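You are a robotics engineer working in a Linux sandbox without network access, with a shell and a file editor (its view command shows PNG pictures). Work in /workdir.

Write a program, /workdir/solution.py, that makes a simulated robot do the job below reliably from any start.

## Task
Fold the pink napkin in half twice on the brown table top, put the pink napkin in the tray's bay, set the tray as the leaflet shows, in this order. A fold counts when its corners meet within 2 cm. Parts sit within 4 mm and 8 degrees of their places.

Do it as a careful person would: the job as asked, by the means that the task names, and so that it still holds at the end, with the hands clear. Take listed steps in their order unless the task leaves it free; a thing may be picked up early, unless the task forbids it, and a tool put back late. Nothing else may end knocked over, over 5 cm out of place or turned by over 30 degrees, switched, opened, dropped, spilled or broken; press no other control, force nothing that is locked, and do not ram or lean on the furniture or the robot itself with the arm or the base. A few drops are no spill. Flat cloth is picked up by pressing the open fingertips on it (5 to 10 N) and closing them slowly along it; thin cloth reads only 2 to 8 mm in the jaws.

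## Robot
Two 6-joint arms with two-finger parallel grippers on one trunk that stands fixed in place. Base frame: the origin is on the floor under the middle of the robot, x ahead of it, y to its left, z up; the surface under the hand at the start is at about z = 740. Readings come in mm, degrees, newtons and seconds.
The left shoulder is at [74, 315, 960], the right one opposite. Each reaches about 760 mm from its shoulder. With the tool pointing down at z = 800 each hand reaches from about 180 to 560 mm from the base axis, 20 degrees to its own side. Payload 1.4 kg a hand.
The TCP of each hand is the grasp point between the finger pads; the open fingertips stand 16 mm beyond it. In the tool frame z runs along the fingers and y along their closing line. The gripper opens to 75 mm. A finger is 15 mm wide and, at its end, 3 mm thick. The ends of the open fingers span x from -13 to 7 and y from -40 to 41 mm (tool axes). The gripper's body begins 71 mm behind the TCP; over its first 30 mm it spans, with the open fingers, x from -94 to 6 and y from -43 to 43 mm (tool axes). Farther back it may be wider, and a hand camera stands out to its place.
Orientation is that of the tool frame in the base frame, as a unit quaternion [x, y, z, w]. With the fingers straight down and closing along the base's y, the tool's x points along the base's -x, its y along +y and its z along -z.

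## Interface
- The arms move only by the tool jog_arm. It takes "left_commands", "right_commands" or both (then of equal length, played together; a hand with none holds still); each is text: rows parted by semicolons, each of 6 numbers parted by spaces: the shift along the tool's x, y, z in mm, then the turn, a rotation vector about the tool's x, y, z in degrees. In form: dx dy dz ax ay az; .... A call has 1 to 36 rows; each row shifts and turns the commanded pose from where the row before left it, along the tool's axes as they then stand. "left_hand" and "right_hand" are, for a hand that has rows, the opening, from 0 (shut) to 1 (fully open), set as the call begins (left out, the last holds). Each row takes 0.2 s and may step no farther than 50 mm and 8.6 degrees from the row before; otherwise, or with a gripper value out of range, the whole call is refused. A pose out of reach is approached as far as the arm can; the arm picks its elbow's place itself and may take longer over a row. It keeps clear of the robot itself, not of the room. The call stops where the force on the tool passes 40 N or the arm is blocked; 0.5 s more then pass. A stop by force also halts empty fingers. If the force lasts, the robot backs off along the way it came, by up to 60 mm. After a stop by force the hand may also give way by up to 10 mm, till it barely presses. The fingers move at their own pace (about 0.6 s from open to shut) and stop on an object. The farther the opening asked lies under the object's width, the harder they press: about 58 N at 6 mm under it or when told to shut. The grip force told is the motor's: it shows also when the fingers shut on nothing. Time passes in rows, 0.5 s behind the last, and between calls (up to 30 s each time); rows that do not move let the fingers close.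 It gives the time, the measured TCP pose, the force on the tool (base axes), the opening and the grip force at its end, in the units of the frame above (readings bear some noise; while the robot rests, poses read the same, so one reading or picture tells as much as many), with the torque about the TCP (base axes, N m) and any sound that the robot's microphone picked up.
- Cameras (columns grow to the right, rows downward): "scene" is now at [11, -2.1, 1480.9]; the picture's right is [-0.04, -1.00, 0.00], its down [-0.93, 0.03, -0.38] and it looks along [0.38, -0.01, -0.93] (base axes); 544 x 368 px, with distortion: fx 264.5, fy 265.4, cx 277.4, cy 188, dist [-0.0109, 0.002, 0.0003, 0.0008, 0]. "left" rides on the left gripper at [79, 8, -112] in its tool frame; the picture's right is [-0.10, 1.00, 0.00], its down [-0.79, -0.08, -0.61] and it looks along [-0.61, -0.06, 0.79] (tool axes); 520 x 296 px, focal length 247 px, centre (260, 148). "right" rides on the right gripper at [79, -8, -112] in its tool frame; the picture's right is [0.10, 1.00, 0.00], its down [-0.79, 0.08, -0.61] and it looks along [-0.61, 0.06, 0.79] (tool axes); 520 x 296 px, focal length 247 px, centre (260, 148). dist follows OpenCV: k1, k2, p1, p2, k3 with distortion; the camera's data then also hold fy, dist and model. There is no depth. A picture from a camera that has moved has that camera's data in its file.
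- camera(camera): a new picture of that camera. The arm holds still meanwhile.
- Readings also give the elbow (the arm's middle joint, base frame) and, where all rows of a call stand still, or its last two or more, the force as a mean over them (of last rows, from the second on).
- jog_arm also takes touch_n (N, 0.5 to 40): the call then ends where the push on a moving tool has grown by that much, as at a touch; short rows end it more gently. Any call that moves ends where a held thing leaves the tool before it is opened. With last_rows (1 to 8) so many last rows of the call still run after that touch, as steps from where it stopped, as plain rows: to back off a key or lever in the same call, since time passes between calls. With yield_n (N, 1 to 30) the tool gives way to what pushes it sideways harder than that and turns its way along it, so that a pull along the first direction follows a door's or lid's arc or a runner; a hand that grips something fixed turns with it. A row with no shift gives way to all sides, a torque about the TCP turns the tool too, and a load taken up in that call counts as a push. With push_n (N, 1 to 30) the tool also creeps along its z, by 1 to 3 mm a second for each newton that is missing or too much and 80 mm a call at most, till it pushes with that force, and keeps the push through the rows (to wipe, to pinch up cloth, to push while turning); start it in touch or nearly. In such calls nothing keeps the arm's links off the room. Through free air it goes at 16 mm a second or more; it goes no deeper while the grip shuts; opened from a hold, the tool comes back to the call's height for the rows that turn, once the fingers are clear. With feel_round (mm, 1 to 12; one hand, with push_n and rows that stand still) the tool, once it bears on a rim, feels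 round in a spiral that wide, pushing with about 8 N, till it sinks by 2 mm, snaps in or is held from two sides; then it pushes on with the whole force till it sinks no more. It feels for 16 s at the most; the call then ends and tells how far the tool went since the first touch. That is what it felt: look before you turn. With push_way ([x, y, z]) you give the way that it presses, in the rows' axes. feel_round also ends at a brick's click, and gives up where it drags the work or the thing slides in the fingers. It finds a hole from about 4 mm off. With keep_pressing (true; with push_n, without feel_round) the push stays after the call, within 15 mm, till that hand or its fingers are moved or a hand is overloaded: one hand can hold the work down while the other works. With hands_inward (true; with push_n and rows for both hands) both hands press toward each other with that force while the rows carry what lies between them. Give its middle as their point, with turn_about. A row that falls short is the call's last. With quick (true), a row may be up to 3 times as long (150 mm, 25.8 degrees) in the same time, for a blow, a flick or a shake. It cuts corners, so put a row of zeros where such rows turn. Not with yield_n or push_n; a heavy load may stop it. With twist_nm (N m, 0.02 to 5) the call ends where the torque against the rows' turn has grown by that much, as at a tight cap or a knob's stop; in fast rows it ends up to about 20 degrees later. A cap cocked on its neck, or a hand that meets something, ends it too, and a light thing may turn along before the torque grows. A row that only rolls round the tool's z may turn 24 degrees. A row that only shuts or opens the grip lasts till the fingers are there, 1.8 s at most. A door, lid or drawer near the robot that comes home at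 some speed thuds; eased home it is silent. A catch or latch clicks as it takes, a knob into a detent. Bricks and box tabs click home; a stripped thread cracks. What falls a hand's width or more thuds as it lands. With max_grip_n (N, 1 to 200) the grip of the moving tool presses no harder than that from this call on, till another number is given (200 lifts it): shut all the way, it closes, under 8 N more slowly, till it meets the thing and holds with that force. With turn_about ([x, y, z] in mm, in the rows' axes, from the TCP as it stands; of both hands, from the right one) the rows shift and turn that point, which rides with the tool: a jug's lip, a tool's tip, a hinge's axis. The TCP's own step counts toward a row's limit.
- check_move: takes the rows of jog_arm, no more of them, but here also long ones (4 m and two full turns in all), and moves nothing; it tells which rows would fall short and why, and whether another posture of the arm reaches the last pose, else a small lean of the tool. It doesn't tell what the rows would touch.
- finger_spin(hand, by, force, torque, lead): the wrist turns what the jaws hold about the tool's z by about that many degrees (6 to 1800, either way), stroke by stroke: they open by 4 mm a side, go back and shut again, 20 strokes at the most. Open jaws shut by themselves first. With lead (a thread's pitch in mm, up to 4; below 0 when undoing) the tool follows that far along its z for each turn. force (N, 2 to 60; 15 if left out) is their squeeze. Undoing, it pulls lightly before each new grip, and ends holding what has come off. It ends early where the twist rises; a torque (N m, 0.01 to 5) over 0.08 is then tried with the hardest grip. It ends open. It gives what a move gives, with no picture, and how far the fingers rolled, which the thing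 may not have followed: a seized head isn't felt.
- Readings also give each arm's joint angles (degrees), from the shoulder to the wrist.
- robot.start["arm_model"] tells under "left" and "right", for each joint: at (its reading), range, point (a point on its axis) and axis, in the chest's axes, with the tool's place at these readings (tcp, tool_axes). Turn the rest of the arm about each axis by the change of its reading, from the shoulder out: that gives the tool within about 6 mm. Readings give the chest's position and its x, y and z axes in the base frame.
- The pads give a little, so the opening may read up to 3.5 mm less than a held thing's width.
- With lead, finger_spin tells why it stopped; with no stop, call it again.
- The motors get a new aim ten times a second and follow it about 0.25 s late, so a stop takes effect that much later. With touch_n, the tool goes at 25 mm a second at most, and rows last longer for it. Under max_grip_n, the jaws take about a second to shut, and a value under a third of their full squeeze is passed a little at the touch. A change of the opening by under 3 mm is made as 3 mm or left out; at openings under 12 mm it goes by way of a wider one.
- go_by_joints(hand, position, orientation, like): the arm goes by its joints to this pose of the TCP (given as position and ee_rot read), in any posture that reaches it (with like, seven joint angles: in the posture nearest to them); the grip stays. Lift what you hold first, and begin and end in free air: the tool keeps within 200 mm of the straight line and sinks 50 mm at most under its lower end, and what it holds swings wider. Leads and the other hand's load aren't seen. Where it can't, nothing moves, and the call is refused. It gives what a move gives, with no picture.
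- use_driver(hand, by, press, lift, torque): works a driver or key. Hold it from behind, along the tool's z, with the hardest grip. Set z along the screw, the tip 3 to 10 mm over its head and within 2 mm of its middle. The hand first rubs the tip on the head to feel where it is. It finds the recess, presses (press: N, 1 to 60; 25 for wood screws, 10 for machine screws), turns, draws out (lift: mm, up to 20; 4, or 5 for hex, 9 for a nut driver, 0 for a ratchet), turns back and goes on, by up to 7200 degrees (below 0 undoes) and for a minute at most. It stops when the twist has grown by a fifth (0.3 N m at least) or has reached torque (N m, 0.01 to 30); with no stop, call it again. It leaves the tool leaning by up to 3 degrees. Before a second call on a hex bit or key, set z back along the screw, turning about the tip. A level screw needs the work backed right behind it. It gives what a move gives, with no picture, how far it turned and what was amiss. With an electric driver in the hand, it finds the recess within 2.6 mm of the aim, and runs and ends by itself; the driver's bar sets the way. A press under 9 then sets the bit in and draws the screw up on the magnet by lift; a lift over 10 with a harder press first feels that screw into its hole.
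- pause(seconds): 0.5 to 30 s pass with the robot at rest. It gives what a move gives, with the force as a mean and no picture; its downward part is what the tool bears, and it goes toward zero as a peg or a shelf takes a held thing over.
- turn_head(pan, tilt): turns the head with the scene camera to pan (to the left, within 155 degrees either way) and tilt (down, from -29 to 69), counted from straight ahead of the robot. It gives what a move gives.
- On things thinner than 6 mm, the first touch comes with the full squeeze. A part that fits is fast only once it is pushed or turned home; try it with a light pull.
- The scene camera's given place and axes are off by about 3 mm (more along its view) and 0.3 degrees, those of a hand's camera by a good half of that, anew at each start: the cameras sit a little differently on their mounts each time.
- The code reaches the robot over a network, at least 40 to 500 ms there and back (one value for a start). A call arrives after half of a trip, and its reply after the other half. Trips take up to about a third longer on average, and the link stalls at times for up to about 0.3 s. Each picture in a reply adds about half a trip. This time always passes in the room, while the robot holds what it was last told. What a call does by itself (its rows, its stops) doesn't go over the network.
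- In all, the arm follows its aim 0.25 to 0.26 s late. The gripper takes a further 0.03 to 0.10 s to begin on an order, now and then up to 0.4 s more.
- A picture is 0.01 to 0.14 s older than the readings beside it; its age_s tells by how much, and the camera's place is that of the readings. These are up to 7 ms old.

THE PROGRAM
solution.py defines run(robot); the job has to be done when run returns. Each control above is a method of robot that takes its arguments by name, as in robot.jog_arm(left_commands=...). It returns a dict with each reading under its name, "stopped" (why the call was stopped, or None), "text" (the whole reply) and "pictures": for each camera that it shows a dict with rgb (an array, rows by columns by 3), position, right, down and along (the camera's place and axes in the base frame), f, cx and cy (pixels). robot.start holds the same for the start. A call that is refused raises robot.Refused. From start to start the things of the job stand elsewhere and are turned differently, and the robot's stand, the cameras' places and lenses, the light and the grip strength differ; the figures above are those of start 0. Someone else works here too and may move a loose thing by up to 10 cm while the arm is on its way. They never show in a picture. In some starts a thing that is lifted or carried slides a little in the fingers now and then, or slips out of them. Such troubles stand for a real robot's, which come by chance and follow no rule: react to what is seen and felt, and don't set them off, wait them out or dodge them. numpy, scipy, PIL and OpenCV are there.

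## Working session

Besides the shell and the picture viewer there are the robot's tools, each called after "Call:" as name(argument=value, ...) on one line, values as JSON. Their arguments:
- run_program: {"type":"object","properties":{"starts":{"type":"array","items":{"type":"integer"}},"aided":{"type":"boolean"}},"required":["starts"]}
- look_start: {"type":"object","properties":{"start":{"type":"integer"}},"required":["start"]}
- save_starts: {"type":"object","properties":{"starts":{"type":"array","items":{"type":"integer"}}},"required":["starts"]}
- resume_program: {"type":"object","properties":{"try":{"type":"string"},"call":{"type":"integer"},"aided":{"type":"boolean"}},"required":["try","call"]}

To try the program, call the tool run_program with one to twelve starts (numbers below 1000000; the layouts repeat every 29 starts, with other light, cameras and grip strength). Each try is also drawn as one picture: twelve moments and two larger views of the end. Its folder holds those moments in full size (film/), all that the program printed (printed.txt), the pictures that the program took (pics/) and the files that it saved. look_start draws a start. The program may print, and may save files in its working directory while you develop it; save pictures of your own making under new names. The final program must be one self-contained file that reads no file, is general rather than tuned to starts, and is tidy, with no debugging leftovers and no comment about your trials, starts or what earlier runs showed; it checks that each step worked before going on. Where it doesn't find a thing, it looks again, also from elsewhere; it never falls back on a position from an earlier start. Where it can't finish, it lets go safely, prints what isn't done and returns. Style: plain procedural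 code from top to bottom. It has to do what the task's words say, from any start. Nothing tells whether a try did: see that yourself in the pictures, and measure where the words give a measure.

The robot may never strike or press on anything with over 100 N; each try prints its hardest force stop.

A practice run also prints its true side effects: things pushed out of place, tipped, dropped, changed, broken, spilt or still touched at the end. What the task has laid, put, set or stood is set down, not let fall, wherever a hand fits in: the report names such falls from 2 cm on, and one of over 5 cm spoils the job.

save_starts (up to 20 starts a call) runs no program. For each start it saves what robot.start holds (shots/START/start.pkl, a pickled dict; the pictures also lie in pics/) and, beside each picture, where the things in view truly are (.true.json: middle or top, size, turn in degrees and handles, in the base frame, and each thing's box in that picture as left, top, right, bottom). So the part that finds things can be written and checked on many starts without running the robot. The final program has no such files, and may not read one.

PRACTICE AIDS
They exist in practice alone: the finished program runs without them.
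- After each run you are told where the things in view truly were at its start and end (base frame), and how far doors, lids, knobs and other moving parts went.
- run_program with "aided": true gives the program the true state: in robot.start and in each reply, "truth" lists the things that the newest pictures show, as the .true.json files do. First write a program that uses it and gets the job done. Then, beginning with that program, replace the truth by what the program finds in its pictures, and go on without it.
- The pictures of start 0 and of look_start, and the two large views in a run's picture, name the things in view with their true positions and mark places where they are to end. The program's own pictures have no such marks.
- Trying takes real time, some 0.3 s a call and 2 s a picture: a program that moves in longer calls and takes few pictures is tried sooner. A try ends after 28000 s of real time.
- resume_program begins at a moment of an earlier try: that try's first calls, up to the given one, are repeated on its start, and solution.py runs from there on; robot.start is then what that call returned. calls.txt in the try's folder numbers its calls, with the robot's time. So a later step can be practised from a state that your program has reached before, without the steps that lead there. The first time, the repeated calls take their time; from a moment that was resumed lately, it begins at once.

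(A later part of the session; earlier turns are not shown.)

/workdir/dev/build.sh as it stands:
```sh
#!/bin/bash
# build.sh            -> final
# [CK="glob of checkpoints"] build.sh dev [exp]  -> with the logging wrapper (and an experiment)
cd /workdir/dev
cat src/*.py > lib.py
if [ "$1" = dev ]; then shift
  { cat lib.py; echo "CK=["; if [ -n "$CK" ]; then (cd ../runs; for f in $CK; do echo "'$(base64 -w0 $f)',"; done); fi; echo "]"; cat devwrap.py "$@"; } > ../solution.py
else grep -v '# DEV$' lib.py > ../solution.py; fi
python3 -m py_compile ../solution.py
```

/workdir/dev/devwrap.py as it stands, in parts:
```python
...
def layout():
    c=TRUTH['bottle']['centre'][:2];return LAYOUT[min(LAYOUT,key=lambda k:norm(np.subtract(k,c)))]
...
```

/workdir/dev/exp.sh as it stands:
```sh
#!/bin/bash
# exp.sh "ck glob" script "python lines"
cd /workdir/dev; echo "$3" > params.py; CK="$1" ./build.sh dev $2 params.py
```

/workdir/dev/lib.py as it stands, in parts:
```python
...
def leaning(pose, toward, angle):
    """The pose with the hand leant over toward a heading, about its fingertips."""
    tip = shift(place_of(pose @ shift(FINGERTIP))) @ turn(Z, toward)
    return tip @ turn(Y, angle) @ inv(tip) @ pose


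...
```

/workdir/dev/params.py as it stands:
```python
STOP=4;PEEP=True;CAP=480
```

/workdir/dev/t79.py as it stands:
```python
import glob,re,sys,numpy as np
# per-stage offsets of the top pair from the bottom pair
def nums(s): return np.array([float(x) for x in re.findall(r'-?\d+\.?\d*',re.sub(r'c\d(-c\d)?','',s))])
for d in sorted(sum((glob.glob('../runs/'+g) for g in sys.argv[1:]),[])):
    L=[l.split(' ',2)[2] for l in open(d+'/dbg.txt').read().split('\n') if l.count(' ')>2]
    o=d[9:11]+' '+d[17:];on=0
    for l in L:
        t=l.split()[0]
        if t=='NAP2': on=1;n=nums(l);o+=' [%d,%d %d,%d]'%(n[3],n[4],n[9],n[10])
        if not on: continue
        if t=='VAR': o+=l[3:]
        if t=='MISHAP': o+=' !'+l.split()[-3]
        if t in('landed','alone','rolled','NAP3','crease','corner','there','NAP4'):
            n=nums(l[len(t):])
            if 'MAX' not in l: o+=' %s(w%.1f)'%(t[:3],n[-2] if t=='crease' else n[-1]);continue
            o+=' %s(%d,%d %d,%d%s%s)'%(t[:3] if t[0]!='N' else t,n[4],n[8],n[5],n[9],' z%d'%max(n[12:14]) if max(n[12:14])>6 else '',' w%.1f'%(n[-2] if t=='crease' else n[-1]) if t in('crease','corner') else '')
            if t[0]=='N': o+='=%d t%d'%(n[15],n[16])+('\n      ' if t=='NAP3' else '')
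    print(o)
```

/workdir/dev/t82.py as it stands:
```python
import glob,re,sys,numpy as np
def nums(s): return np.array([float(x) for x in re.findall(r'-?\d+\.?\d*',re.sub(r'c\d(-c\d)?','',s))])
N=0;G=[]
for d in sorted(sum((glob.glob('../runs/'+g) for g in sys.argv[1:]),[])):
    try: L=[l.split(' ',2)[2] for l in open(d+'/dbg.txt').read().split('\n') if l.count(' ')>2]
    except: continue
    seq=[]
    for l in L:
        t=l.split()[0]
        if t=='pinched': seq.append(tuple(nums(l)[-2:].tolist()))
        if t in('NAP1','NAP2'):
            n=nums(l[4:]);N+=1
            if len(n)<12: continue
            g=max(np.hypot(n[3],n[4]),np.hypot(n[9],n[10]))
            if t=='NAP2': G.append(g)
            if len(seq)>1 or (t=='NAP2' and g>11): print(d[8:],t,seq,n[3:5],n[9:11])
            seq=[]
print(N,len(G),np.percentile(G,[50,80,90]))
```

```bash
cd /workdir/dev; cat > v2.py <<'E'
_pinch=pinch;_ff=first_fold;FORCE=[None]
def first_fold(p):
    if FORCE[0] is None: FORCE[0]={4:('right',5),12:('left',-5)}.get(layout(),0)
    return _ff(p)
def pinch(grips,force):
    if FORCE[0]:
        h,a=FORCE[0];FORCE[0]=0;dbg('VAR forced',h,a)
        grips=dict(grips);grips[h]=leaning(grips[h],0,a)
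    _pinch(grips,force)
E
./exp.sh "" v2.py "STOP=4;PEEP=True;CAP=490"
```

```text
(no output)
```

Call:
run_program(starts=[379,381,389,398,401,408,410,418,427,430,437,439], aided=true)

```text
start 379: the program ran to its end; ended at 401 s after 190 calls; force stops 0; side effects: none; picture: runs/077_start379/film.png
truly, at the start (base frame, mm): pink napkin middle [458.0, -47.0, 740.0], its own corners [[290.0, 119.0, 741.0], [295.0, -205.0, 741.0], [618.0, -205.0, 742.0], [613.0, 117.0, 741.0]], 100% lying open; brown table top top [640.0, -50.0, 740.0], turned -90.0 degrees; tray's bay top [415.0, -375.0, 748.0], turned -90.0 degrees; toasting flute middle [422.0, 195.0, 799.0], turned 22.0 degrees; copper bottle sleeve middle [312.0, 185.0, 762.0], turned -170.0 degrees; slim vase middle [331.0, 293.0, 782.0], turned 145.0 degrees; toasting flute middle [482.0, 460.0, 799.0], turned -135.0 degrees; small sparkling wine bottle middle [583.0, 229.0, 832.0], turned 134.0 degrees; silk rose middle [473.0, 407.0, 749.0], turned -99.0 degrees; rose block middle [460.0, 335.0, 761.0], turned -90.0 degrees; oak toast tray middle [450.0, -375.0, 754.0], turned -90.0 degrees
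truly, at the end (base frame, mm): pink napkin middle [408.0, -387.0, 753.0], its own corners [[482.0, -311.0, 750.0], [481.0, -307.0, 750.0], [485.0, -310.0, 751.0], [481.0, -315.0, 749.0]], 26% lying open; brown table top top [640.0, -50.0, 740.0], turned -90.0 degrees; tray's bay top [415.0, -375.0, 748.0], turned -90.0 degrees; toasting flute middle [422.0, 195.0, 799.0], turned 22.0 degrees; copper bottle sleeve middle [312.0, 185.0, 762.0], turned -170.0 degrees; slim vase middle [331.0, 293.0, 782.0], turned 145.0 degrees; toasting flute middle [482.0, 460.0, 799.0], turned -135.0 degrees; small sparkling wine bottle middle [583.0, 229.0, 832.0], turned 134.0 degrees; silk rose middle [473.0, 407.0, 749.0], turned -99.0 degrees; rose block middle [460.0, 335.0, 761.0], turned -90.0 degrees; oak toast tray middle [450.0, -375.0, 754.0], turned -90.0 degrees

start 381: the program ran to its end; ended at 442 s after 206 calls; force stops 0; side effects: none; picture: runs/077_start381/film.png
truly, at the start (base frame, mm): pink napkin middle [555.0, -9.0, 740.0], its own corners [[397.0, 166.0, 741.0], [383.0, -157.0, 741.0], [704.0, -176.0, 743.0], [719.0, 146.0, 741.0]], 100% lying open; brown table top top [690.0, 0.0, 740.0], turned -90.0 degrees; tray's bay top [465.0, -325.0, 748.0], turned -90.0 degrees; toasting flute middle [582.0, 306.0, 799.0], turned -46.0 degrees; copper bottle sleeve middle [384.0, 266.0, 762.0], turned -86.0 degrees; slim vase middle [430.0, 343.0, 782.0], turned -8.0 degrees; toasting flute middle [553.0, 214.0, 799.0], turned 30.0 degrees; small sparkling wine bottle middle [503.0, 307.0, 832.0], turned -79.0 degrees; silk rose middle [736.0, 367.0, 749.0], turned -60.0 degrees; rose block middle [510.0, 385.0, 761.0],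 turned -90.0 degrees; oak toast tray middle [500.0, -325.0, 754.0], turned -90.0 degrees
truly, at the end (base frame, mm): pink napkin middle [460.0, -337.0, 753.0], its own corners [[540.0, -271.0, 750.0], [512.0, -259.0, 749.0], [547.0, -264.0, 750.0], [542.0, -263.0, 749.0]], 29% lying open; brown table top top [690.0, 0.0, 740.0], turned -90.0 degrees; tray's bay top [465.0, -325.0, 748.0], turned -90.0 degrees; toasting flute middle [582.0, 306.0, 799.0], turned -46.0 degrees; copper bottle sleeve middle [384.0, 266.0, 762.0], turned -86.0 degrees; slim vase middle [430.0, 343.0, 782.0], turned -8.0 degrees; toasting flute middle [553.0, 214.0, 799.0], turned 30.0 degrees; small sparkling wine bottle middle [503.0, 307.0, 832.0], turned -79.0 degrees; silk rose middle [736.0, 367.0, 749.0], turned -60.0 degrees; rose block middle [510.0, 385.0, 761.0], turned -90.0 degrees; oak toast tray middle [500.0, -325.0, 754.0], turned -90.0 degrees

start 389: the program ran to its end; ended at 493 s after 235 calls; force stops 0; side effects: none; picture: runs/077_start389/film.png
truly, at the start (base frame, mm): pink napkin middle [531.0, -64.0, 740.0], its own corners [[364.0, 103.0, 741.0], [367.0, -220.0, 741.0], [689.0, -223.0, 743.0], [687.0, 99.0, 741.0]], 100% lying open; brown table top top [690.0, -50.0, 740.0], turned -90.0 degrees; tray's bay top [465.0, -375.0, 748.0], turned -90.0 degrees; toasting flute middle [369.0, 345.0, 799.0], turned 78.0 degrees; copper bottle sleeve middle [755.0, 194.0, 762.0], turned 29.0 degrees; slim vase middle [529.0, 406.0, 782.0], turned 112.0 degrees; toasting flute middle [392.0, 172.0, 799.0], turned 145.0 degrees; small sparkling wine bottle middle [502.0, 239.0, 832.0], turned -180.0 degrees; silk rose middle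 [614.0, 271.0, 749.0], turned 32.0 degrees; rose block middle [510.0, 335.0, 761.0], turned -90.0 degrees; oak toast tray middle [500.0, -375.0, 754.0], turned -90.0 degrees
truly, at the end (base frame, mm): pink napkin middle [468.0, -386.0, 752.0], its own corners [[540.0, -313.0, 749.0], [550.0, -308.0, 749.0], [552.0, -314.0, 750.0], [540.0, -319.0, 748.0]], 27% lying open; brown table top top [690.0, -50.0, 740.0], turned -90.0 degrees; tray's bay top [465.0, -375.0, 748.0], turned -90.0 degrees; toasting flute middle [369.0, 345.0, 799.0], turned 78.0 degrees; copper bottle sleeve middle [755.0, 194.0, 762.0], turned 29.0 degrees; slim vase middle [529.0, 406.0, 782.0], turned 112.0 degrees; toasting flute middle [392.0, 172.0, 799.0], turned 145.0 degrees; small sparkling wine bottle middle [502.0, 239.0, 832.0], turned -180.0 degrees; silk rose middle [614.0, 271.0, 749.0], turned 32.0 degrees; rose block middle [510.0, 335.0, 761.0], turned -90.0 degrees; oak toast tray middle [500.0, -375.0, 754.0], turned -90.0 degrees
A mishap: stopped in row 4 (right hand): the held thing left the tool; the commanded pose is now the measured one.

start 398: the program ran to its end; ended at 437 s after 194 calls; force stops 0; side effects: none; picture: runs/077_start398/film.png
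truly, at the start (base frame, mm): pink napkin middle [533.0, -9.0, 740.0], its own corners [[370.0, 162.0, 741.0], [365.0, -162.0, 741.0], [687.0, -172.0, 743.0], [693.0, 150.0, 741.0]], 100% lying open; brown table top top [690.0, 0.0, 740.0], turned -90.0 degrees; tray's bay top [465.0, -325.0, 748.0], turned -90.0 degrees; toasting flute middle [594.0, 264.0, 799.0], turned -78.0 degrees; copper bottle sleeve middle [510.0, 268.0, 762.0], turned -69.0 degrees; slim vase middle [505.0, 510.0, 782.0], turned -66.0 degrees; toasting flute middle [742.0, 350.0, 799.0], turned -63.0 degrees; small sparkling wine bottle middle [432.0, 391.0, 832.0], turned 82.0 degrees; silk rose middle [397.0, 270.0, 749.0], turned -180.0 degrees; rose block middle [510.0, 385.0, 761.0], turned -90.0 degrees
truly, at the end (base frame, mm): pink napkin middle [469.0, -331.0, 752.0], its own corners [[545.0, -261.0, 749.0], [551.0, -247.0, 749.0], [556.0, -258.0, 752.0], [542.0, -267.0, 749.0]], 29% lying open; brown table top top [690.0, 0.0, 740.0], turned -90.0 degrees; tray's bay top [465.0, -325.0, 748.0], turned -90.0 degrees; toasting flute middle [594.0, 264.0, 799.0], turned -78.0 degrees; copper bottle sleeve middle [510.0, 268.0, 762.0], turned -69.0 degrees; slim vase middle [505.0, 510.0, 782.0], turned -66.0 degrees; toasting flute middle [742.0, 350.0, 799.0], turned -63.0 degrees; small sparkling wine bottle middle [432.0, 391.0, 832.0], turned 82.0 degrees; silk rose middle [397.0, 270.0, 749.0], turned -180.0 degrees; rose block middle [510.0, 385.0, 761.0], turned -90.0 degrees; oak toast tray middle [500.0, -325.0, 754.0], turned -90.0 degrees

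start 401: the program ran to its end; ended at 475 s after 185 calls; force stops 0; side effects: none; picture: runs/077_start401/film.png
truly, at the start (base frame, mm): pink napkin middle [532.0, -49.0, 740.0], its own corners [[367.0, 120.0, 741.0], [366.0, -203.0, 741.0], [688.0, -210.0, 744.0], [690.0, 112.0, 741.0]], 100% lying open; brown table top top [640.0, -50.0, 740.0], turned -90.0 degrees; tray's bay top [415.0, -375.0, 748.0], turned -90.0 degrees; toasting flute middle [425.0, 430.0, 799.0], turned 76.0 degrees; copper bottle sleeve middle [329.0, 192.0, 762.0], turned -61.0 degrees; slim vase middle [639.0, 226.0, 782.0], turned -89.0 degrees; toasting flute middle [423.0, 184.0, 799.0], turned 94.0 degrees; small sparkling wine bottle middle [618.0, 318.0, 832.0], turned -68.0 degrees; silk rose middle [305.0, 357.0, 749.0], turned 65.0 degrees; rose block middle [460.0, 335.0, 761.0], turned -90.0 degrees
truly, at the end (base frame, mm): pink napkin middle [419.0, -377.0, 752.0], its own corners [[494.0, -307.0, 749.0], [505.0, -309.0, 749.0], [506.0, -312.0, 750.0], [498.0, -309.0, 749.0]], 27% lying open; brown table top top [640.0, -50.0, 740.0], turned -90.0 degrees; tray's bay top [415.0, -375.0, 748.0], turned -90.0 degrees; toasting flute middle [425.0, 430.0, 799.0], turned 76.0 degrees; copper bottle sleeve middle [329.0, 192.0, 762.0], turned -61.0 degrees; slim vase middle [639.0, 226.0, 782.0], turned -89.0 degrees; toasting flute middle [423.0, 184.0, 799.0], turned 94.0 degrees; small sparkling wine bottle middle [618.0, 318.0, 832.0], turned -68.0 degrees; silk rose middle [305.0, 357.0, 749.0], turned 65.0 degrees; rose block middle [460.0, 335.0, 761.0], turned -90.0 degrees; oak toast tray middle [450.0, -375.0, 754.0], turned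 -90.0 degrees

start 408: the program ran to its end; ended at 417 s after 188 calls; force stops 0; side effects: none; picture: runs/077_start408/film.png
truly, at the start (base frame, mm): pink napkin middle [458.0, -47.0, 740.0], its own corners [[290.0, 119.0, 741.0], [295.0, -205.0, 741.0], [618.0, -205.0, 742.0], [613.0, 117.0, 741.0]], 100% lying open; brown table top top [640.0, -50.0, 740.0], turned -90.0 degrees; tray's bay top [415.0, -375.0, 748.0], turned -90.0 degrees; toasting flute middle [422.0, 195.0, 799.0], turned 22.0 degrees; copper bottle sleeve middle [312.0, 185.0, 762.0], turned -170.0 degrees; slim vase middle [331.0, 293.0, 782.0], turned 145.0 degrees; toasting flute middle [482.0, 460.0, 799.0], turned -135.0 degrees; small sparkling wine bottle middle [583.0, 229.0, 832.0], turned 134.0 degrees; silk rose middle [473.0, 407.0, 749.0], turned -99.0 degrees; rose block middle [460.0, 335.0, 761.0], turned -90.0 degrees; oak toast tray middle [450.0, -375.0, 754.0], turned -90.0 degrees
truly, at the end (base frame, mm): pink napkin middle [415.0, -378.0, 752.0], its own corners [[483.0, -294.0, 749.0], [493.0, -299.0, 749.0], [494.0, -301.0, 751.0], [486.0, -309.0, 749.0]], 27% lying open; brown table top top [640.0, -50.0, 740.0], turned -90.0 degrees; tray's bay top [415.0, -375.0, 748.0], turned -90.0 degrees; toasting flute middle [422.0, 195.0, 799.0], turned 22.0 degrees; copper bottle sleeve middle [312.0, 185.0, 762.0], turned -170.0 degrees; slim vase middle [331.0, 293.0, 782.0], turned 145.0 degrees; toasting flute middle [482.0, 460.0, 799.0], turned -135.0 degrees; small sparkling wine bottle middle [583.0, 229.0, 832.0], turned 134.0 degrees; silk rose middle [473.0, 407.0, 749.0], turned -99.0 degrees; rose block middle [460.0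, 335.0, 761.0], turned -90.0 degrees; oak toast tray middle [450.0, -375.0, 754.0], turned -90.0 degrees

start 410: the program ran to its end; ended at 465 s after 204 calls; force stops 0; side effects: none; picture: runs/077_start410/film.png
truly, at the start (base frame, mm): pink napkin middle [555.0, -9.0, 740.0], its own corners [[397.0, 166.0, 741.0], [383.0, -157.0, 741.0], [704.0, -176.0, 743.0], [719.0, 146.0, 741.0]], 100% lying open; brown table top top [690.0, 0.0, 740.0], turned -90.0 degrees; tray's bay top [465.0, -325.0, 748.0], turned -90.0 degrees; toasting flute middle [582.0, 306.0, 799.0], turned -46.0 degrees; copper bottle sleeve middle [384.0, 266.0, 762.0], turned -86.0 degrees; slim vase middle [430.0, 343.0, 782.0], turned -8.0 degrees; toasting flute middle [553.0, 214.0, 799.0], turned 30.0 degrees; small sparkling wine bottle middle [503.0, 307.0, 832.0], turned -79.0 degrees; silk rose middle [736.0, 367.0, 749.0], turned -60.0 degrees; rose block middle [510.0, 385.0, 761.0], turned -90.0 degrees; oak toast tray middle [500.0, -325.0, 754.0], turned -90.0 degrees
truly, at the end (base frame, mm): pink napkin middle [447.0, -324.0, 752.0], its own corners [[525.0, -253.0, 750.0], [512.0, -226.0, 749.0], [525.0, -247.0, 752.0], [521.0, -257.0, 749.0]], 27% lying open; brown table top top [690.0, 0.0, 740.0], turned -90.0 degrees; tray's bay top [465.0, -325.0, 748.0], turned -90.0 degrees; toasting flute middle [582.0, 306.0, 799.0], turned -46.0 degrees; copper bottle sleeve middle [384.0, 266.0, 762.0], turned -86.0 degrees; slim vase middle [430.0, 343.0, 782.0], turned -8.0 degrees; toasting flute middle [553.0, 214.0, 799.0], turned 30.0 degrees; small sparkling wine bottle middle [503.0, 307.0, 832.0], turned -79.0 degrees; silk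 rose middle [736.0, 367.0, 749.0], turned -60.0 degrees; rose block middle [510.0, 385.0, 761.0], turned -90.0 degrees; oak toast tray middle [500.0, -325.0, 754.0], turned -90.0 degrees

start 418: the program ran to its end; ended at 492 s after 239 calls; force stops 0; side effects: toast napkin is still touched; picture: runs/077_start418/film.png
truly, at the start (base frame, mm): pink napkin middle [531.0, -64.0, 740.0], its own corners [[364.0, 103.0, 741.0], [367.0, -220.0, 741.0], [689.0, -223.0, 743.0], [687.0, 99.0, 741.0]], 100% lying open; brown table top top [690.0, -50.0, 740.0], turned -90.0 degrees; tray's bay top [465.0, -375.0, 748.0], turned -90.0 degrees; toasting flute middle [369.0, 345.0, 799.0], turned 78.0 degrees; copper bottle sleeve middle [755.0, 194.0, 762.0], turned 29.0 degrees; slim vase middle [529.0, 406.0, 782.0], turned 112.0 degrees; toasting flute middle [392.0, 172.0, 799.0], turned 145.0 degrees; small sparkling wine bottle middle [502.0, 239.0, 832.0], turned -180.0 degrees; silk rose middle [614.0, 271.0, 749.0], turned 32.0 degrees; rose block middle [510.0, 335.0, 761.0], turned -90.0 degrees; oak toast tray middle [500.0, -375.0, 754.0], turned -90.0 degrees
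truly, at the end (base frame, mm): pink napkin middle [433.0, 6.0, 747.0], its own corners [[519.0, 60.0, 742.0], [392.0, 64.0, 743.0], [523.0, 91.0, 741.0], [516.0, 89.0, 741.0]], 26% lying open; brown table top top [690.0, -50.0, 740.0], turned -90.0 degrees; tray's bay top [465.0, -375.0, 748.0], turned -90.0 degrees; copper bottle sleeve middle [755.0, 194.0, 762.0], turned 29.0 degrees; slim vase middle [529.0, 406.0, 782.0], turned 112.0 degrees; small sparkling wine bottle middle [502.0, 239.0, 832.0], turned -180.0 degrees; silk rose middle [614.0, 271.0, 749.0], turned 32.0 degrees; rose block middle [510.0, 335.0, 761.0], turned -90.0 degrees; oak toast tray middle [500.0, -375.0, 754.0], turned -90.0 degrees
A mishap: stopped in row 1 (left hand): the arm was blocked; the commanded pose is now the measured one.
A mishap: the fingers have missed the napkin.

start 427: the program ran to its end; ended at 488 s after 192 calls; force stops 1, the hardest at 40 N; side effects: none; picture: runs/077_start427/film.png
truly, at the start (base frame, mm): pink napkin middle [533.0, -9.0, 740.0], its own corners [[370.0, 162.0, 741.0], [365.0, -162.0, 741.0], [687.0, -172.0, 743.0], [693.0, 150.0, 741.0]], 100% lying open; brown table top top [690.0, 0.0, 740.0], turned -90.0 degrees; tray's bay top [465.0, -325.0, 748.0], turned -90.0 degrees; toasting flute middle [594.0, 264.0, 799.0], turned -78.0 degrees; copper bottle sleeve middle [510.0, 268.0, 762.0], turned -69.0 degrees; slim vase middle [505.0, 510.0, 782.0], turned -66.0 degrees; toasting flute middle [742.0, 350.0, 799.0], turned -63.0 degrees; small sparkling wine bottle middle [432.0, 391.0, 832.0], turned 82.0 degrees; silk rose middle [397.0, 270.0, 749.0], turned -180.0 degrees; oak toast tray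 middle [500.0, -325.0, 754.0], turned -90.0 degrees; rose block middle [510.0, 385.0, 761.0], turned -90.0 degrees
truly, at the end (base frame, mm): pink napkin middle [467.0, -336.0, 751.0], its own corners [[541.0, -258.0, 749.0], [548.0, -260.0, 749.0], [549.0, -265.0, 751.0], [543.0, -265.0, 749.0]], 27% lying open; brown table top top [690.0, 0.0, 740.0], turned -90.0 degrees; tray's bay top [465.0, -325.0, 748.0], turned -90.0 degrees; toasting flute middle [594.0, 264.0, 799.0], turned -78.0 degrees; copper bottle sleeve middle [510.0, 268.0, 762.0], turned -69.0 degrees; slim vase middle [505.0, 510.0, 782.0], turned -66.0 degrees; toasting flute middle [742.0, 350.0, 799.0], turned -63.0 degrees; small sparkling wine bottle middle [432.0, 391.0, 832.0], turned 82.0 degrees; silk rose middle [397.0, 270.0, 749.0], turned -180.0 degrees; rose block middle [510.0, 385.0, 761.0], turned -90.0 degrees; oak toast tray middle [500.0, -325.0, 754.0], turned -90.0 degrees

start 430: the program ran to its end; ended at 408 s after 190 calls; force stops 0; side effects: none; picture: runs/077_start430/film.png
truly, at the start (base frame, mm): pink napkin middle [532.0, -49.0, 740.0], its own corners [[367.0, 120.0, 741.0], [366.0, -203.0, 741.0], [688.0, -210.0, 744.0], [690.0, 112.0, 741.0]], 100% lying open; brown table top top [640.0, -50.0, 740.0], turned -90.0 degrees; tray's bay top [415.0, -375.0, 748.0], turned -90.0 degrees; toasting flute middle [425.0, 430.0, 799.0], turned 76.0 degrees; copper bottle sleeve middle [329.0, 192.0, 762.0], turned -61.0 degrees; slim vase middle [639.0, 226.0, 782.0], turned -89.0 degrees; toasting flute middle [423.0, 184.0, 799.0], turned 94.0 degrees; small sparkling wine bottle middle [618.0, 318.0, 832.0], turned -68.0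 degrees; silk rose middle [305.0, 357.0, 749.0], turned 65.0 degrees; oak toast tray middle [450.0, -375.0, 754.0], turned -90.0 degrees; rose block middle [460.0, 335.0, 761.0], turned -90.0 degrees
truly, at the end (base frame, mm): pink napkin middle [420.0, -386.0, 752.0], its own corners [[489.0, -304.0, 750.0], [498.0, -305.0, 750.0], [500.0, -313.0, 751.0], [487.0, -308.0, 749.0]], 28% lying open; brown table top top [640.0, -50.0, 740.0], turned -90.0 degrees; tray's bay top [415.0, -375.0, 748.0], turned -90.0 degrees; toasting flute middle [425.0, 430.0, 799.0], turned 76.0 degrees; copper bottle sleeve middle [329.0, 192.0, 762.0], turned -61.0 degrees; slim vase middle [639.0, 226.0, 782.0], turned -89.0 degrees; toasting flute middle [423.0, 184.0, 799.0], turned 94.0 degrees; small sparkling wine bottle middle [618.0, 318.0, 832.0], turned -68.0 degrees; silk rose middle [305.0, 357.0, 749.0], turned 65.0 degrees; rose block middle [460.0, 335.0, 761.0], turned -90.0 degrees; oak toast tray middle [450.0, -375.0, 754.0], turned -90.0 degrees

start 437: the program ran to its end; ended at 423 s after 187 calls; force stops 0; side effects: none; picture: runs/077_start437/film.png
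truly, at the start (base frame, mm): pink napkin middle [458.0, -47.0, 740.0], its own corners [[290.0, 119.0, 741.0], [295.0, -205.0, 741.0], [618.0, -205.0, 742.0], [613.0, 117.0, 741.0]], 100% lying open; brown table top top [640.0, -50.0, 740.0], turned -90.0 degrees; tray's bay top [415.0, -375.0, 748.0], turned -90.0 degrees; toasting flute middle [422.0, 195.0, 799.0], turned 22.0 degrees; copper bottle sleeve middle [312.0, 185.0, 762.0], turned -170.0 degrees; slim vase middle [331.0, 293.0, 782.0], turned 145.0 degrees; toasting flute middle [482.0, 460.0, 799.0], turned -135.0 degrees; small sparkling wine bottle middle [583.0, 229.0, 832.0], turned 134.0 degrees; silk rose middle [473.0, 407.0, 749.0], turned -99.0 degrees; rose block middle [460.0, 335.0, 761.0], turned -90.0 degrees; oak toast tray middle [450.0, -375.0, 754.0], turned -90.0 degrees
truly, at the end (base frame, mm): pink napkin middle [412.0, -382.0, 752.0], its own corners [[486.0, -301.0, 749.0], [484.0, -302.0, 750.0], [488.0, -306.0, 751.0], [488.0, -307.0, 749.0]], 26% lying open; brown table top top [640.0, -50.0, 740.0], turned -90.0 degrees; tray's bay top [415.0, -375.0, 748.0], turned -90.0 degrees; toasting flute middle [422.0, 195.0, 799.0], turned 22.0 degrees; copper bottle sleeve middle [312.0, 185.0, 762.0], turned -170.0 degrees; slim vase middle [331.0, 293.0, 782.0], turned 145.0 degrees; toasting flute middle [482.0, 460.0, 799.0], turned -135.0 degrees; small sparkling wine bottle middle [583.0, 229.0, 832.0], turned 134.0 degrees; silk rose middle [473.0, 407.0, 749.0], turned -99.0 degrees; rose block middle [460.0, 335.0, 761.0], turned -90.0 degrees; oak toast tray middle [450.0, -375.0, 754.0], turned -90.0 degrees

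start 439: the program ran to its end; ended at 489 s after 228 calls; force stops 0; side effects: none; picture: runs/077_start439/film.png
truly, at the start (base frame, mm): pink napkin middle [555.0, -9.0, 740.0], its own corners [[397.0, 166.0, 741.0], [383.0, -157.0, 741.0], [704.0, -176.0, 743.0], [719.0, 146.0, 741.0]], 100% lying open; brown table top top [690.0, 0.0, 740.0], turned -90.0 degrees; tray's bay top [465.0, -325.0, 748.0], turned -90.0 degrees; toasting flute middle [582.0, 306.0, 799.0], turned -46.0 degrees; copper bottle sleeve middle [384.0, 266.0, 762.0], turned -86.0 degrees; slim vase middle [430.0, 343.0, 782.0], turned -8.0 degrees; toasting flute middle [553.0, 214.0, 799.0], turned 30.0 degrees; small sparkling wine bottle middle [503.0, 307.0, 832.0], turned -79.0 degrees; silk rose middle [736.0, 367.0, 749.0], turned -60.0 degrees; rose block middle [510.0, 385.0, 761.0], turned -90.0 degrees; oak toast tray middle [500.0, -325.0, 754.0], turned -90.0 degrees
truly, at the end (base frame, mm): pink napkin middle [444.0, -338.0, 757.0], its own corners [[512.0, -266.0, 749.0], [467.0, -346.0, 750.0], [554.0, -266.0, 749.0], [539.0, -270.0, 749.0]], 28% lying open; brown table top top [690.0, 0.0, 740.0], turned -90.0 degrees; tray's bay top [465.0, -325.0, 748.0], turned -90.0 degrees; toasting flute middle [582.0, 306.0, 799.0], turned -46.0 degrees; copper bottle sleeve middle [384.0, 266.0, 762.0], turned -86.0 degrees; slim vase middle [430.0, 343.0, 782.0], turned -8.0 degrees; toasting flute middle [553.0, 214.0, 799.0], turned 30.0 degrees; small sparkling wine bottle middle [503.0, 307.0, 832.0], turned -79.0 degrees; silk rose middle [736.0, 367.0, 749.0], turned -60.0 degrees; rose block middle [510.0, 385.0, 761.0], turned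 -90.0 degrees; oak toast tray middle [500.0, -325.0, 754.0], turned -90.0 degrees
A mishap: stopped in row 6 (right hand): the held thing left the tool; the commanded pose is now the measured one.
```

```bash
cd /workdir/dev; python3 t79.py '077*'; python3 t82.py '077*'; grep -H -E "VAR|dragged|MISHAP|STOPPED|SHORT|EXC" ../runs/077*/dbg.txt | sed 's/..\/runs\/077_start//;s/\/dbg.txt//' | cut -c1-190
```

```text
77 379 [742,1 0,-1] cre(w1.8) cor(w2.1) lan(-9,-27 -14,-31 z43) alo(-8,-26 -13,-30 z43) NAP3(-9,12 -5,10)=17 t49
       cre(-6,10 -2,7 w2.7) cor(-6,11 -2,9 w2.4) alo(-6,11 -2,9) the(-1,4 3,2) NAP4(-1,4 3,1)=8 t47
77 381 [742,2 1,36] cre(w1.7) cor(w2.0) lan(-41,-36 -5,-31 z44) alo(-44,-36 -8,-31 z44) NAP3(-47,21 -4,13)=51 t36
       cre(-44,17 -1,12 w2.7) cor(-41,16 3,11 w3.4) alo(-42,17 3,12) the(-28,14 9,7) NAP4(-28,12 7,7)=35 t31
77 389 [743,1 0,-1] cre(w1.9) cor(w2.1) lan(-1,-23 -4,-26 z36) alo(2,-19 0,-23 z39) NAP3(6,17 8,13)=22 t26
       cre(6,17 7,13 w1.9) !the cre(6,16 7,12 w1.7) cor(5,15 6,11 w2.5) alo(5,15 6,11) the(11,4 13,-2)
77 398 [742,-3 0,-1] cre(w1.9) cor(w2.1) lan(-5,-26 -10,-31 z44) alo(-2,-24 -7,-29 z45) NAP3(-2,15 3,10)=19 t31
       cre(-1,14 5,9 w3.1) cor(-1,14 5,9 w6.3) alo(-1,14 5,9) the(6,13 11,3) NAP4(6,14 11,3)=21 t30
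77 401 [742,5 0,-1] cre(w1.8) cor(w2.0) lan(-1,-29 -4,-33 z39) alo(4,-27 1,-31 z41) NAP3(4,9 8,7)=13 t27
       cre(6,8 10,6 w1.8) cor(6,8 9,6 w2.4) alo(6,8 9,6) the(11,-2 13,-6) NAP4(11,-2 12,-5)=13 t39
77 408 [741,1 1,-1] cre(w2.0) cor(w2.0) lan(0,-40 -4,-43 z46) alo(4,-42 0,-46 z46) NAP3(6,-4 7,-8)=10 t26
       cre(7,-5 10,-9 w2.7) cor(10,-5 13,-9 w7.0) alo(10,-4 13,-8) the(9,-5 11,-7) NAP4(10,-5 11,-7)=15 t37
77 410 [742,-1 0,-3] cre(w2.0) cor(w2.1) lan(-10,-33 -16,-37 z42) alo(-12,-34 -19,-38 z44) NAP3(-10,6 -9,8)=17 t23
       cre(-8,6 -7,8 w1.8) cor(-8,9 -8,12 w7.4) alo(-8,8 -8,11) the(-12,26 1,5) NAP4(-13,27 0,6)=32 t32
77 418 [743,1 0,35] cre(w1.8) !missed cre(w1.8) cor(w1.8) lan(w1.8) alo(w1.8) NAP(w19.6) cre(w3.5)
77 427 [742,2 0,-3] cre(w1.8) cor(w2.0) lan(-1,-35 -5,-40 z41) alo(1,-34 -3,-39 z42) NAP3(2,1 4,-3)=8 t25
       cre(3,1 5,-4 w2.8) cor(4,1 6,-5 w3.2) alo(4,0 6,-5) the(6,-3 7,-8) NAP4(7,-2 8,-7)=10 t30
77 430 [742,-2 0,-3] cre(w1.9) cor(w2.1) lan(-3,-27 -5,-31 z39) alo(2,-24 0,-28 z41) NAP3(6,13 8,8)=18 t24
       cre(6,13 8,7 w1.7) cor(6,10 7,6 w7.6) alo(6,10 6,6) the(9,-1 11,-9) NAP4(9,-1 11,-9)=14 t32
77 437 [741,3 2,-3] cre(w1.9) cor(w2.1) lan(-8,-37 -13,-41 z41) alo(-8,-37 -13,-40 z41) NAP3(-4,1 -1,-2)=9 t44
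       cre(-4,1 1,-2 w2.1) cor(-4,2 1,-1 w2.7) alo(-4,2 1,-1) the(-3,-1 1,-4) NAP4(-2,-1 2,-5)=6 t37
77 439 [743,32 0,41] cre(w2.7) cor(w1.8) lan(w1.8) alo(w1.8) NAP(w19.8) cre(w2.4) cor(w7.8) alo(w7.8) the(w7.8) NAP(w45.9)
077_start381 NAP2 [(1.7, 0.0), (1.7, 0.0), (1.7, 2.0)] [2. 8.] [36.  3.]
077_start389 NAP2 [(0.0, 1.9), (1.7, 1.9)] [ 1. -4.] [-1. -8.]
077_start401 NAP2 [(2.0, 2.2)] [ 5. -4.] [ -1. -12.]
077_start410 NAP2 [(2.2, 0.0), (2.2, 0.0), (2.2, 1.8)] [-1. -5.] [-3. -9.]
077_start418 NAP2 [(0.0, 2.4), (2.1, 2.8)] [ 1. 15.] [35.  6.]
077_start427 NAP2 [(2.2, 2.2)] [ 2. -3.] [ -3. -11.]
077_start437 NAP2 [(1.9, 2.1)] [ 3. -5.] [ -3. -11.]
077_start439 NAP2 [(2.4, 0.0), (2.7, 2.4)] [32. -9.] [ 41. -13.]
24 12 [10.72581494 30.81676836 36.06336154]
381:#85 t192 VAR forced right 5
381:#95 t208 dragged right -16.1
381:#105 t223 dragged right -6.1
389:#90 t198 VAR forced left -5
389:#99 t213 dragged left 15.8
389:#189 t388 STOPPED stopped in row 4 (right hand): the held thing left the tool; the commanded pose is now the measured one {'right_hand': 0.16}
389:#189 t388 MISHAP stopped in row 4 (right hand): the held thing left the tool; the commanded pose is now the measured one
410:#81 t198 VAR forced right 5
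410:#91 t219 dragged right -14.0
410:#103 t238 dragged right -0.0
418:#85 t190 VAR forced left -5
418:#94 t208 dragged left 19.5
418:#99 t213 STOPPED stopped in row 1 (left hand): the arm was blocked; the commanded pose is now the measured one {}
418:#99 t213 MISHAP stopped in row 1 (left hand): the arm was blocked; the commanded pose is now the measured one
418:#168 t360 MISHAP the fingers have missed the napkin
427:#160 t402 STOPPED stopped in row 2 (left hand): the force on the tool passed its limit at 40 N (the readings are from after the stop); the commanded pose is now the measured one {}
439:#85 t190 VAR forced right 5
439:#95 t210 dragged right -13.5
439:#101 t221 STOPPED stopped in row 6 (right hand): the held thing left the tool; the commanded pose is now the measured one {}
439:#101 t221 MISHAP stopped in row 6 (right hand): the held thing left the tool; the commanded pose is now the measured one
```

```bash
cd /workdir/dev; grep -l "push_n" x*.py e*.py src_0*/40* old_40*; grep -n "pinch(" src_065/40_napkin.py old_40_napkin.py x*.py e*.py | head -30; cat > t84.py <<'E'
import glob,re,sys,numpy as np
def nums(s): return np.array([float(x) for x in re.findall(r'-?\d+\.?\d*',re.sub(r'c\d(-c\d)?','',s))])
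R=[]
for d in sorted(glob.glob('../runs/0[5-7]*')):
    try: L=[l.split(' ',2)[2] for l in open(d+'/dbg.txt').read().split('\n') if l.count(' ')>2]
    except: continue
    first=0;stage=0;forced=0
    for l in L:
        t=l.split()[0]
        if t=='NAP1': stage=1
        if t=='lay': first=1;lay=l
        if t=='line': ln=l
        if l.startswith('VAR forced'): forced=1
        if t=='pinched' and first and not forced:
            first=0;w=nums(l)[-2:]
            R.append((d[8:],stage,w,lay,ln))
            if min(w)<1: print(d[8:],stage,w,lay,ln)
for s in (0,1): print(s,sum(r[1]==s for r in R),[sum(r[1]==s and r[2][k]<1 for r in R) for k in (0,1)])
E
python3 t84.py
```

```text
x16.py
x18.py
x20.py
x3.py
x32.py
x4.py
x7.py
e2.py
e3.py
e4.py
e5.py
src_065/40_napkin.py
src_066/40_napkin.py
src_068/40_napkin.py
src_069/40_napkin.py
src_070/40_napkin.py
src_074/40_napkin.py
src_075/40_napkin.py
src_076b/40_napkin.py
old_40_napkin.py
src_065/40_napkin.py:85:def pinch(grips, force=7):
src_065/40_napkin.py:147:    pinch({hand: path[0] for hand, path in paths.items()})
old_40_napkin.py:40:def pinch(grips, force=7):
x10.py:14:    G={h:k[0] for h,k in K.items()};approach(G,w);pinch(G,force);del DBG[-2:];lift_off(G,12)
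x10h.py:16:    G={h:k[0] for h,k in K.items()};approach(G,w);pinch(G,force);del DBG[-2:];rel('pinched');lift_off(G,12)
x13.py:4:    G={h:k[0] for h,k in K.items()};approach(G,w);pinch(G,7);del DBG[-2:];lift_off(G,12)
x15.py:14:        look(h);pinch({h:g},8)
x19.py:11:    pinch(G,FORCE);del DBG[-2:];r4('pinched');lift_off(G,12)
x2.py:14:            ok=pinch(hand,g,w);look(hand);nap('pinch')
x27.py:10:    pinch({h:start@G[h] for h in SIDE});r4('pinched');assert all(holds_cloth(h) for h in SIDE)
x41.py:11:    pinch({'right': grip}, FORCE)
x6.py:12:    G={h:k[0] for h,k in K.items()};approach(G,w);pinch(G,force);dbg('lens near far left right',lens());lift_off(G,12)
x9.py:11:    pinch({h:g},FORCE);dbg('lens',norm(C()[[0,3]]-C()[[1,2]],axis=1));lift_off([h],12);look(h)
e3.py:1:def pinch(h,guess,w,ix,iy,mode):
e3.py:28:        off[h],at[h]=pinch(h,near[0],w,ix,iy,mode)
e4.py:1:def pinch(h,guess,w,ix,iy,mode,F=7):
e4.py:28:        pinch(h,near[0],*t)
e5.py:1:def pinch(h,p,w,roll,pitch,mode,F=7):
e5.py:22:        pinch(h,c+d,*t)Traceback (most recent call last):
  File "/workdir/dev/t84.py", line 16, in <module>
    R.append((d[8:],stage,w,lay,ln))
                                ^^
NameError: name 'ln' is not defined. Did you mean: 'l'?
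```

```bash
cd /workdir/dev; sed -i "s/first=0;stage=0;forced=0/first=0;stage=0;forced=0;ln=''/" t84.py; python3 t84.py; cat e5.py x9.py
```

```text
054_start21 0 [0.  2.3] lay [370.   11.6   0. ] (np.int64(0), np.int64(0)) 30 
055_start19 0 [1.8 0. ] lay [ 514.1 -109.8    0. ] [-6  0] 0 
055_start2 0 [1.6 0. ] lay [564.  -44.4  -0. ] [-6  0] 0 
068_start146 0 [1.9 0. ] lay [520.   -1.6   0. ] [0 0] 0 -301.0 line [276.3   6.1  -3.7] 317.3
068_start146 1 [2.4 0. ] lay [385.3  44.6   0. ] [0 0] 30 173.7 line [459.2   7.3  -9.9] 315.9 depth 265.4
068_start148 1 [0.  2.3] lay [382.9  83.   -6. ] [0 0] 30 208.1 line [449.1  51.9  -6. ] 313.4 depth 258.1
068_start150 1 [0.  2.2] lay [378.8 -39.    3.1] [0 0] 30 220.0 line [430.5 -60.2   3.1] 324.3 depth 271.0
068_start150 1 [2.2 0. ] lay [378.3 -41.3   4.5] [0 0] 30 220.0 line [449.6 -59.7   4.5] 325.4 depth 263.9
069_start160 1 [0.  2.3] lay [380.5  28.9  -1.1] [-35  10] 15 220.0 line [441.9   3.7  -1.1] 320.8 depth 269.7
069_start160 1 [1.7 0. ] lay [380.4  48.6  -1. ] [0 0] 30 220.0 line [539.6  21.8  -1. ] 310.4 depth 170.2
074_start210 1 [0.6 3. ] lay [380.4 141.7  -1. ] [0 0] 30 220.0 line [500.3 115.7  -1. ] 317.6 depth 235.6
074_start224 1 [0.  2.2] lay [380.3  37.   -0.7] [0 0] 30 220.0 line [526.5  11.1  -0.7] 314.1 depth 251.2
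075_start282 0 [1.8 0. ] lay [593.   -0.9   0. ] [0 0] 0 -301 line [417.5   2.1  -1. ] 318.7
076_start340 1 [2.3 0.4] lay [379.3   3.2   1.9] [0 0] 30 220.0 line [516.7 -16.3   1.9] 320.7 depth 268.1
0 139 [np.int64(1), np.int64(4)]
1 90 [np.int64(5), np.int64(4)]
def pinch(h,p,w,roll,pitch,mode,F=7):
    R=rx(roll)@ori(0,pitch)
    jog(h,[*p,790],R,grip=w/75)
    jog(h,[*p,765]);c0=np.array(thing('napkin')[0]['own_corners'])
    still(h,5,push_n=F);t=S.last['clock'];tq=S.last[h+'_ft_torque']
    if mode=='push': still(h,3,grip=0,push_n=F)
    if mode=='soft': still(h,3,grip=0,push_n=F,max_grip_n=7);still(h,1,grip=0,max_grip_n=200)
    S.cmd[h]=(np.array([*S.cmd[h][0][:2],pose(h)[0][2]-12]),R)
    c1=np.array(thing('napkin')[0]['own_corners'])
    print('PINCH',w,'roll',roll,'pitch',pitch,mode,F,'read roll %.1f'%np.degrees(pose(h)[1][2,1]),'tq',tq,'z',pose(h)[0][2],'w',S.last[h+'_gripper_width'],S.last[h+'_grasp_force'],'dt %.1f'%(S.last['clock']-t),'drag',(c1-c0)[:,1])
    jog(h,[*S.cmd[h][0][:2],775],step=10);print('  lifted',S.last[h+'_gripper_width'],thing('napkin')[0]['top_z'])
    jog(h,[*S.cmd[h][0][:2],760],step=10);still(h,1,grip=.5)
def body(robot):
    QUIET[0]=1
    key=tuple(int(x) for x in thing('sleeve')[0]['centre'][:2])
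    T={(312,185):[(35,0,0,'push'),(35,2,0,'push'),(35,-2,0,'push'),(35,4,0,'push'),(35,-4,0,'push'),(35,0,0,'soft')],
       (384,266):[(35,0,12,'push'),(35,2,12,'push'),(35,-2,12,'push'),(35,4,12,'push'),(35,-4,12,'push'),(35,0,12,'soft')],
       (343,218):[(35,0,0,'soft'),(35,2,0,'soft'),(35,-2,0,'soft'),(60,0,0,'push'),(35,0,25,'push'),(25,0,25,'soft')]}[key]
    h='right'
    for t,d in zip(T,[(-130,-90),(-130,0),(-130,90),(-50,-90),(-50,0),(-50,80)]):
        c=np.array(thing('napkin')[0]['centre'][:2])
        pinch(h,c+d,*t)

def C(): return np.array(TRUTH['napkin']['own_corners'])
def rel(tag):
    c=C();dbg(tag,'c0',c[0],'rel',(c[1:]-c[0]).astype(int).tolist(),'top',TRUTH['napkin']['top_z']-740,'max',norm(c[:,None]-c[None],axis=-1).max())
def body(robot):
    restore();park('left');park('right')
    h='right';c=C();a,b=(c[0]+c[3])/2,(c[1]+c[2])/2;along=unit(a-b);ahead=np.cross(along,UP)
    p=(a+b)/2-INSET*ahead;p[2]=TABLE+2
    g=tip_pose(p,heading(ahead),PITCH);open_to(h,W)
    if not travel(h,raised(g,28),within=2): dbg('no way');return
    pinch({h:g},FORCE);dbg('lens',norm(C()[[0,3]]-C()[[1,2]],axis=1));lift_off([h],12);look(h)
    hang=(324-W)/2;toward=-along
    k=fold_poses(g,hang,toward,110,30)
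    follow({h:line(tool(h),k[1],count=14)});rel('hang');look(h)
    peek('left',p+90*UP,-20,65,0,330,20)
    follow({h:line(k[1],k[2],count=10)})
    follow({h:line(k[2],k[3],count=24)});rel('laid');look('left')
    open_to(h,20)
    follow({h:np.concatenate([line(k[3],k[4],count=6),line(k[4],k[5],count=4)])});rel('free');look('left');checkpoint('fold2')
    park('left');peek(h,C().mean(0)-50*ahead+50*toward,0,5,0,240,20)
INSET,PITCH,W,FORCE=70,15,75,9
```

```bash
cd /workdir/dev; for s in 379 389 398 401 408 410 427 430 437; do echo == $s; grep -E " (strip|end|tips|page|corner|landed|quarter) " ../runs/077_start$s/dbg.txt | head -6| cut -d' ' -f3- | cut -c1-200; done
```

```text
== 379
strip [ 372.5 -187.3    1.2] corner [161.1  -0. ] [158.2  -2.    0. ] 320.0 c [151 323 155   7 154  -2 152 321]
corner c0 [514 132 741] c3 [ 0 -3  0] c1 [   7 -298   33] c2-c1 [-3 -5  3] top 37.0 [1.8, 2.1]
page 22 4.3
end [141.4 280.2   0. ] guess [154.1 276.5] c [138 271 144  71 140  66 138 268] holds [-137.9   32.1] [-31.3  31.2]
landed c0 [505  87 741] x [  0  -9 -14   0] y [  0 -27 -31  -3] z [ 0 37 43  0] MAX 54.8 top 51.0 [1.8, 2.1]
tips -25,-21,15 -131,-45,22 miss 1,2,-1 -1,0,4
== 389
strip [ 374.5 -208.2    1.4] corner [154.7  -0.3] [154.1  -1.9   0. ] 321.0 c [149 325 148   6 147  -1 150 321]
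corner c0 [513 117 743] c3 [ 1 -4 -2] c1 [   8 -305   27] c2-c1 [-2 -3  1] top 33.0 [1.9, 2.1]
page 0 -5.9
end [148. 284.   0.] guess [147.7 282.6] c [138 278 141  77 139  74 139 273] holds [-131.3   30.2] [-29.1  26. ]
landed c0 [506  74 744] x [ 0 -1 -4  1] y [  0 -23 -26  -5] z [ 0 32 36 -3] MAX 44.6 top 53.0 [1.9, 2.1]
tips -21,-23,11 -114,-46,22 miss 5,2,2 -6,-3,3
== 398
strip [ 377.8 -145.1    1.8] corner [157.4   0.6] [156.8  -2.5   0. ] 321.5 c [162 325 160  10 159   0 159 323]
corner c0 [528 181 742] c3 [-2 -3 -1] c1 [   6 -301   32] c2-c1 [-4 -6  4] top 38.0 [1.9, 2.1]
page 0 -3.5
end [144.8 236.3   0. ] guess [150.4 237.1] c [150 232 152  32 147  26 147 230] holds [-132.2   28.5] [-31.   29.7]
landed c0 [521  93 742] x [  0  -5 -10  -2] y [  0 -26 -31  -4] z [ 0 37 44 -1] MAX 54.7 top 51.0 [1.9, 2.1]
tips -34,-25,14 -127,-50,25 miss 8,0,3 -2,0,4
== 401
strip [ 370.6 -184.9    1.9] corner [158.1   0.1] [158.5  -0.4   0. ] 321.7 c [152 318 157   3 156  -8 157 313]
corner c0 [508 135 742] c3 [ 6 -4 -1] c1 [  15 -304   28] c2-c1 [-2 -4  2] top 35.0 [1.8, 2.0]
page 14 3.8
end [141.4 276.    0. ] guess [151.1 276.9] c [137 265 149  66 147  62 143 262] holds [-133.2   32.4] [-28.2  27.8]
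landed c0 [500  86 742] x [ 0 -1 -4  6] y [  0 -29 -33  -4] z [ 0 34 39 -1] MAX 51.2 top 47.0 [1.8, 2.0]
tips -26,-19,12 -122,-45,24 miss 4,2,2 -5,-2,2
== 408
strip [ 372.4 -190.8    1.2] corner [159.2  -0.3] [157.1  -1.    0. ] 324.4 c [153 323 155   6 154  -3 154 319]
corner c0 [518 127 741] c3 [ 1 -4  0] c1 [   4 -298   31] c2-c1 [-3 -6  4] top 36.0 [2.0, 2.0]
page 22 7.1
end [158.4 282.7   0. ] guess [152.2 285.7] c [153 272 145  75 141  70 153 268] holds [-134.2   29.9] [-26.   31.4]
landed c0 [518  95 741] x [ 0  0 -4  1] y [  0 -40 -43  -9] z [ 0 39 46  0] MAX 63.1 top 47.0 [2.0, 2.0]
tips -13,-30,18 -122,-51,24 miss 2,1,1 1,0,7
== 410
strip [ 362.4 -142.3   -0.9] corner [155.5  -0.2] [154.2  -0.4   0. ] 321.4 c [161 326 160   7 157  -1 160 321]
corner c0 [525 179 742] c3 [ 0 -7 -1] c1 [  -6 -308   28] c2-c1 [-6 -5  3] top 36.0 [1.8, 2.1]
page 0 -6.0
end [151.1 228.8   0. ] guess [148.5 233.3] c [152 227 153  27 147  22 151 221] holds [-132.2   32.6] [-29.8  27.7]
landed c0 [520  84 742] x [  0 -10 -16  -2] y [  0 -33 -37  -7] z [ 0 34 42 -1] MAX 58.2 top 50.0 [1.8, 2.1]
tips -39,-29,12 -128,-49,24 miss 6,1,2 -10,-4,2
== 427
strip [ 366.  -135.3   -1.1] corner [155.3   1.1] [156.3  -0.8   0. ] 324.0 c [151 320 152   5 150  -5 153 317]
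corner c0 [520 176 743] c3 [ 1 -4 -2] c1 [  -2 -301   27] c2-c1 [-4 -5  4] top 34.0 [1.8, 2.0]
page 22 4.0
end [147.4 222.8   0. ] guess [148.3 227.5] c [143 214 144  16 141  11 144 210] holds [-133.6   25.8] [-30.3  27.9]
landed c0 [513  87 742] x [ 0 -1 -5  1] y [  0 -35 -40  -7] z [ 0 35 41 -1] MAX 57.5 top 43.0 [1.8, 2.0]
tips -25,-29,12 -128,-40,22 miss 0,5,0 -3,-1,2
== 430
strip [ 398.8 -199.6    4.5] corner [155.2  -0.5] [153.2  -1.2   0. ] 320.4 c [157 322 154   7 150  -1 155 319]
corner c0 [527 133 742] c3 [-1 -3 -1] c1 [  23 -304   27] c2-c1 [-2 -3  0] top 32.0 [1.9, 2.1]
page 0 -10.3
end [147.5 285.3   0. ] guess [148.2 281. ] c [144 278 146  76 145  73 143 275] holds [-131.6   35.2] [-28.7  27.3]
landed c0 [522  90 742] x [ 0 -3 -5 -2] y [  0 -27 -31  -4] z [ 0 37 39 -1] MAX 50.1 top 53.0 [1.9, 2.1]
tips -27,-24,14 -117,-56,26 miss 6,3,4 -6,-3,4
== 437
strip [ 373.6 -197.1    1.6] corner [160.5   0.2] [160.2  -0.8   0. ] 324.7 c [157 333 160  17 157   6 160 328]
corner c0 [517 134 741] c3 [ 4 -4  0] c1 [   7 -304   34] c2-c1 [-5 -4  2] top 40.0 [1.9, 2.1]
page 14 4.2
end [145.8 279.3   0. ] guess [153.5 287.1] c [144 283 146  83 141  79 147 278] holds [-135.3   33.8] [-30.   29.9]
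landed c0 [509  93 741] x [  0  -8 -13   3] y [  0 -37 -41  -5] z [ 0 37 41  0] MAX 59.4 top 49.0 [1.9, 2.1]
tips -25,-37,10 -127,-62,24 miss 3,3,1 -2,-2,-1
```

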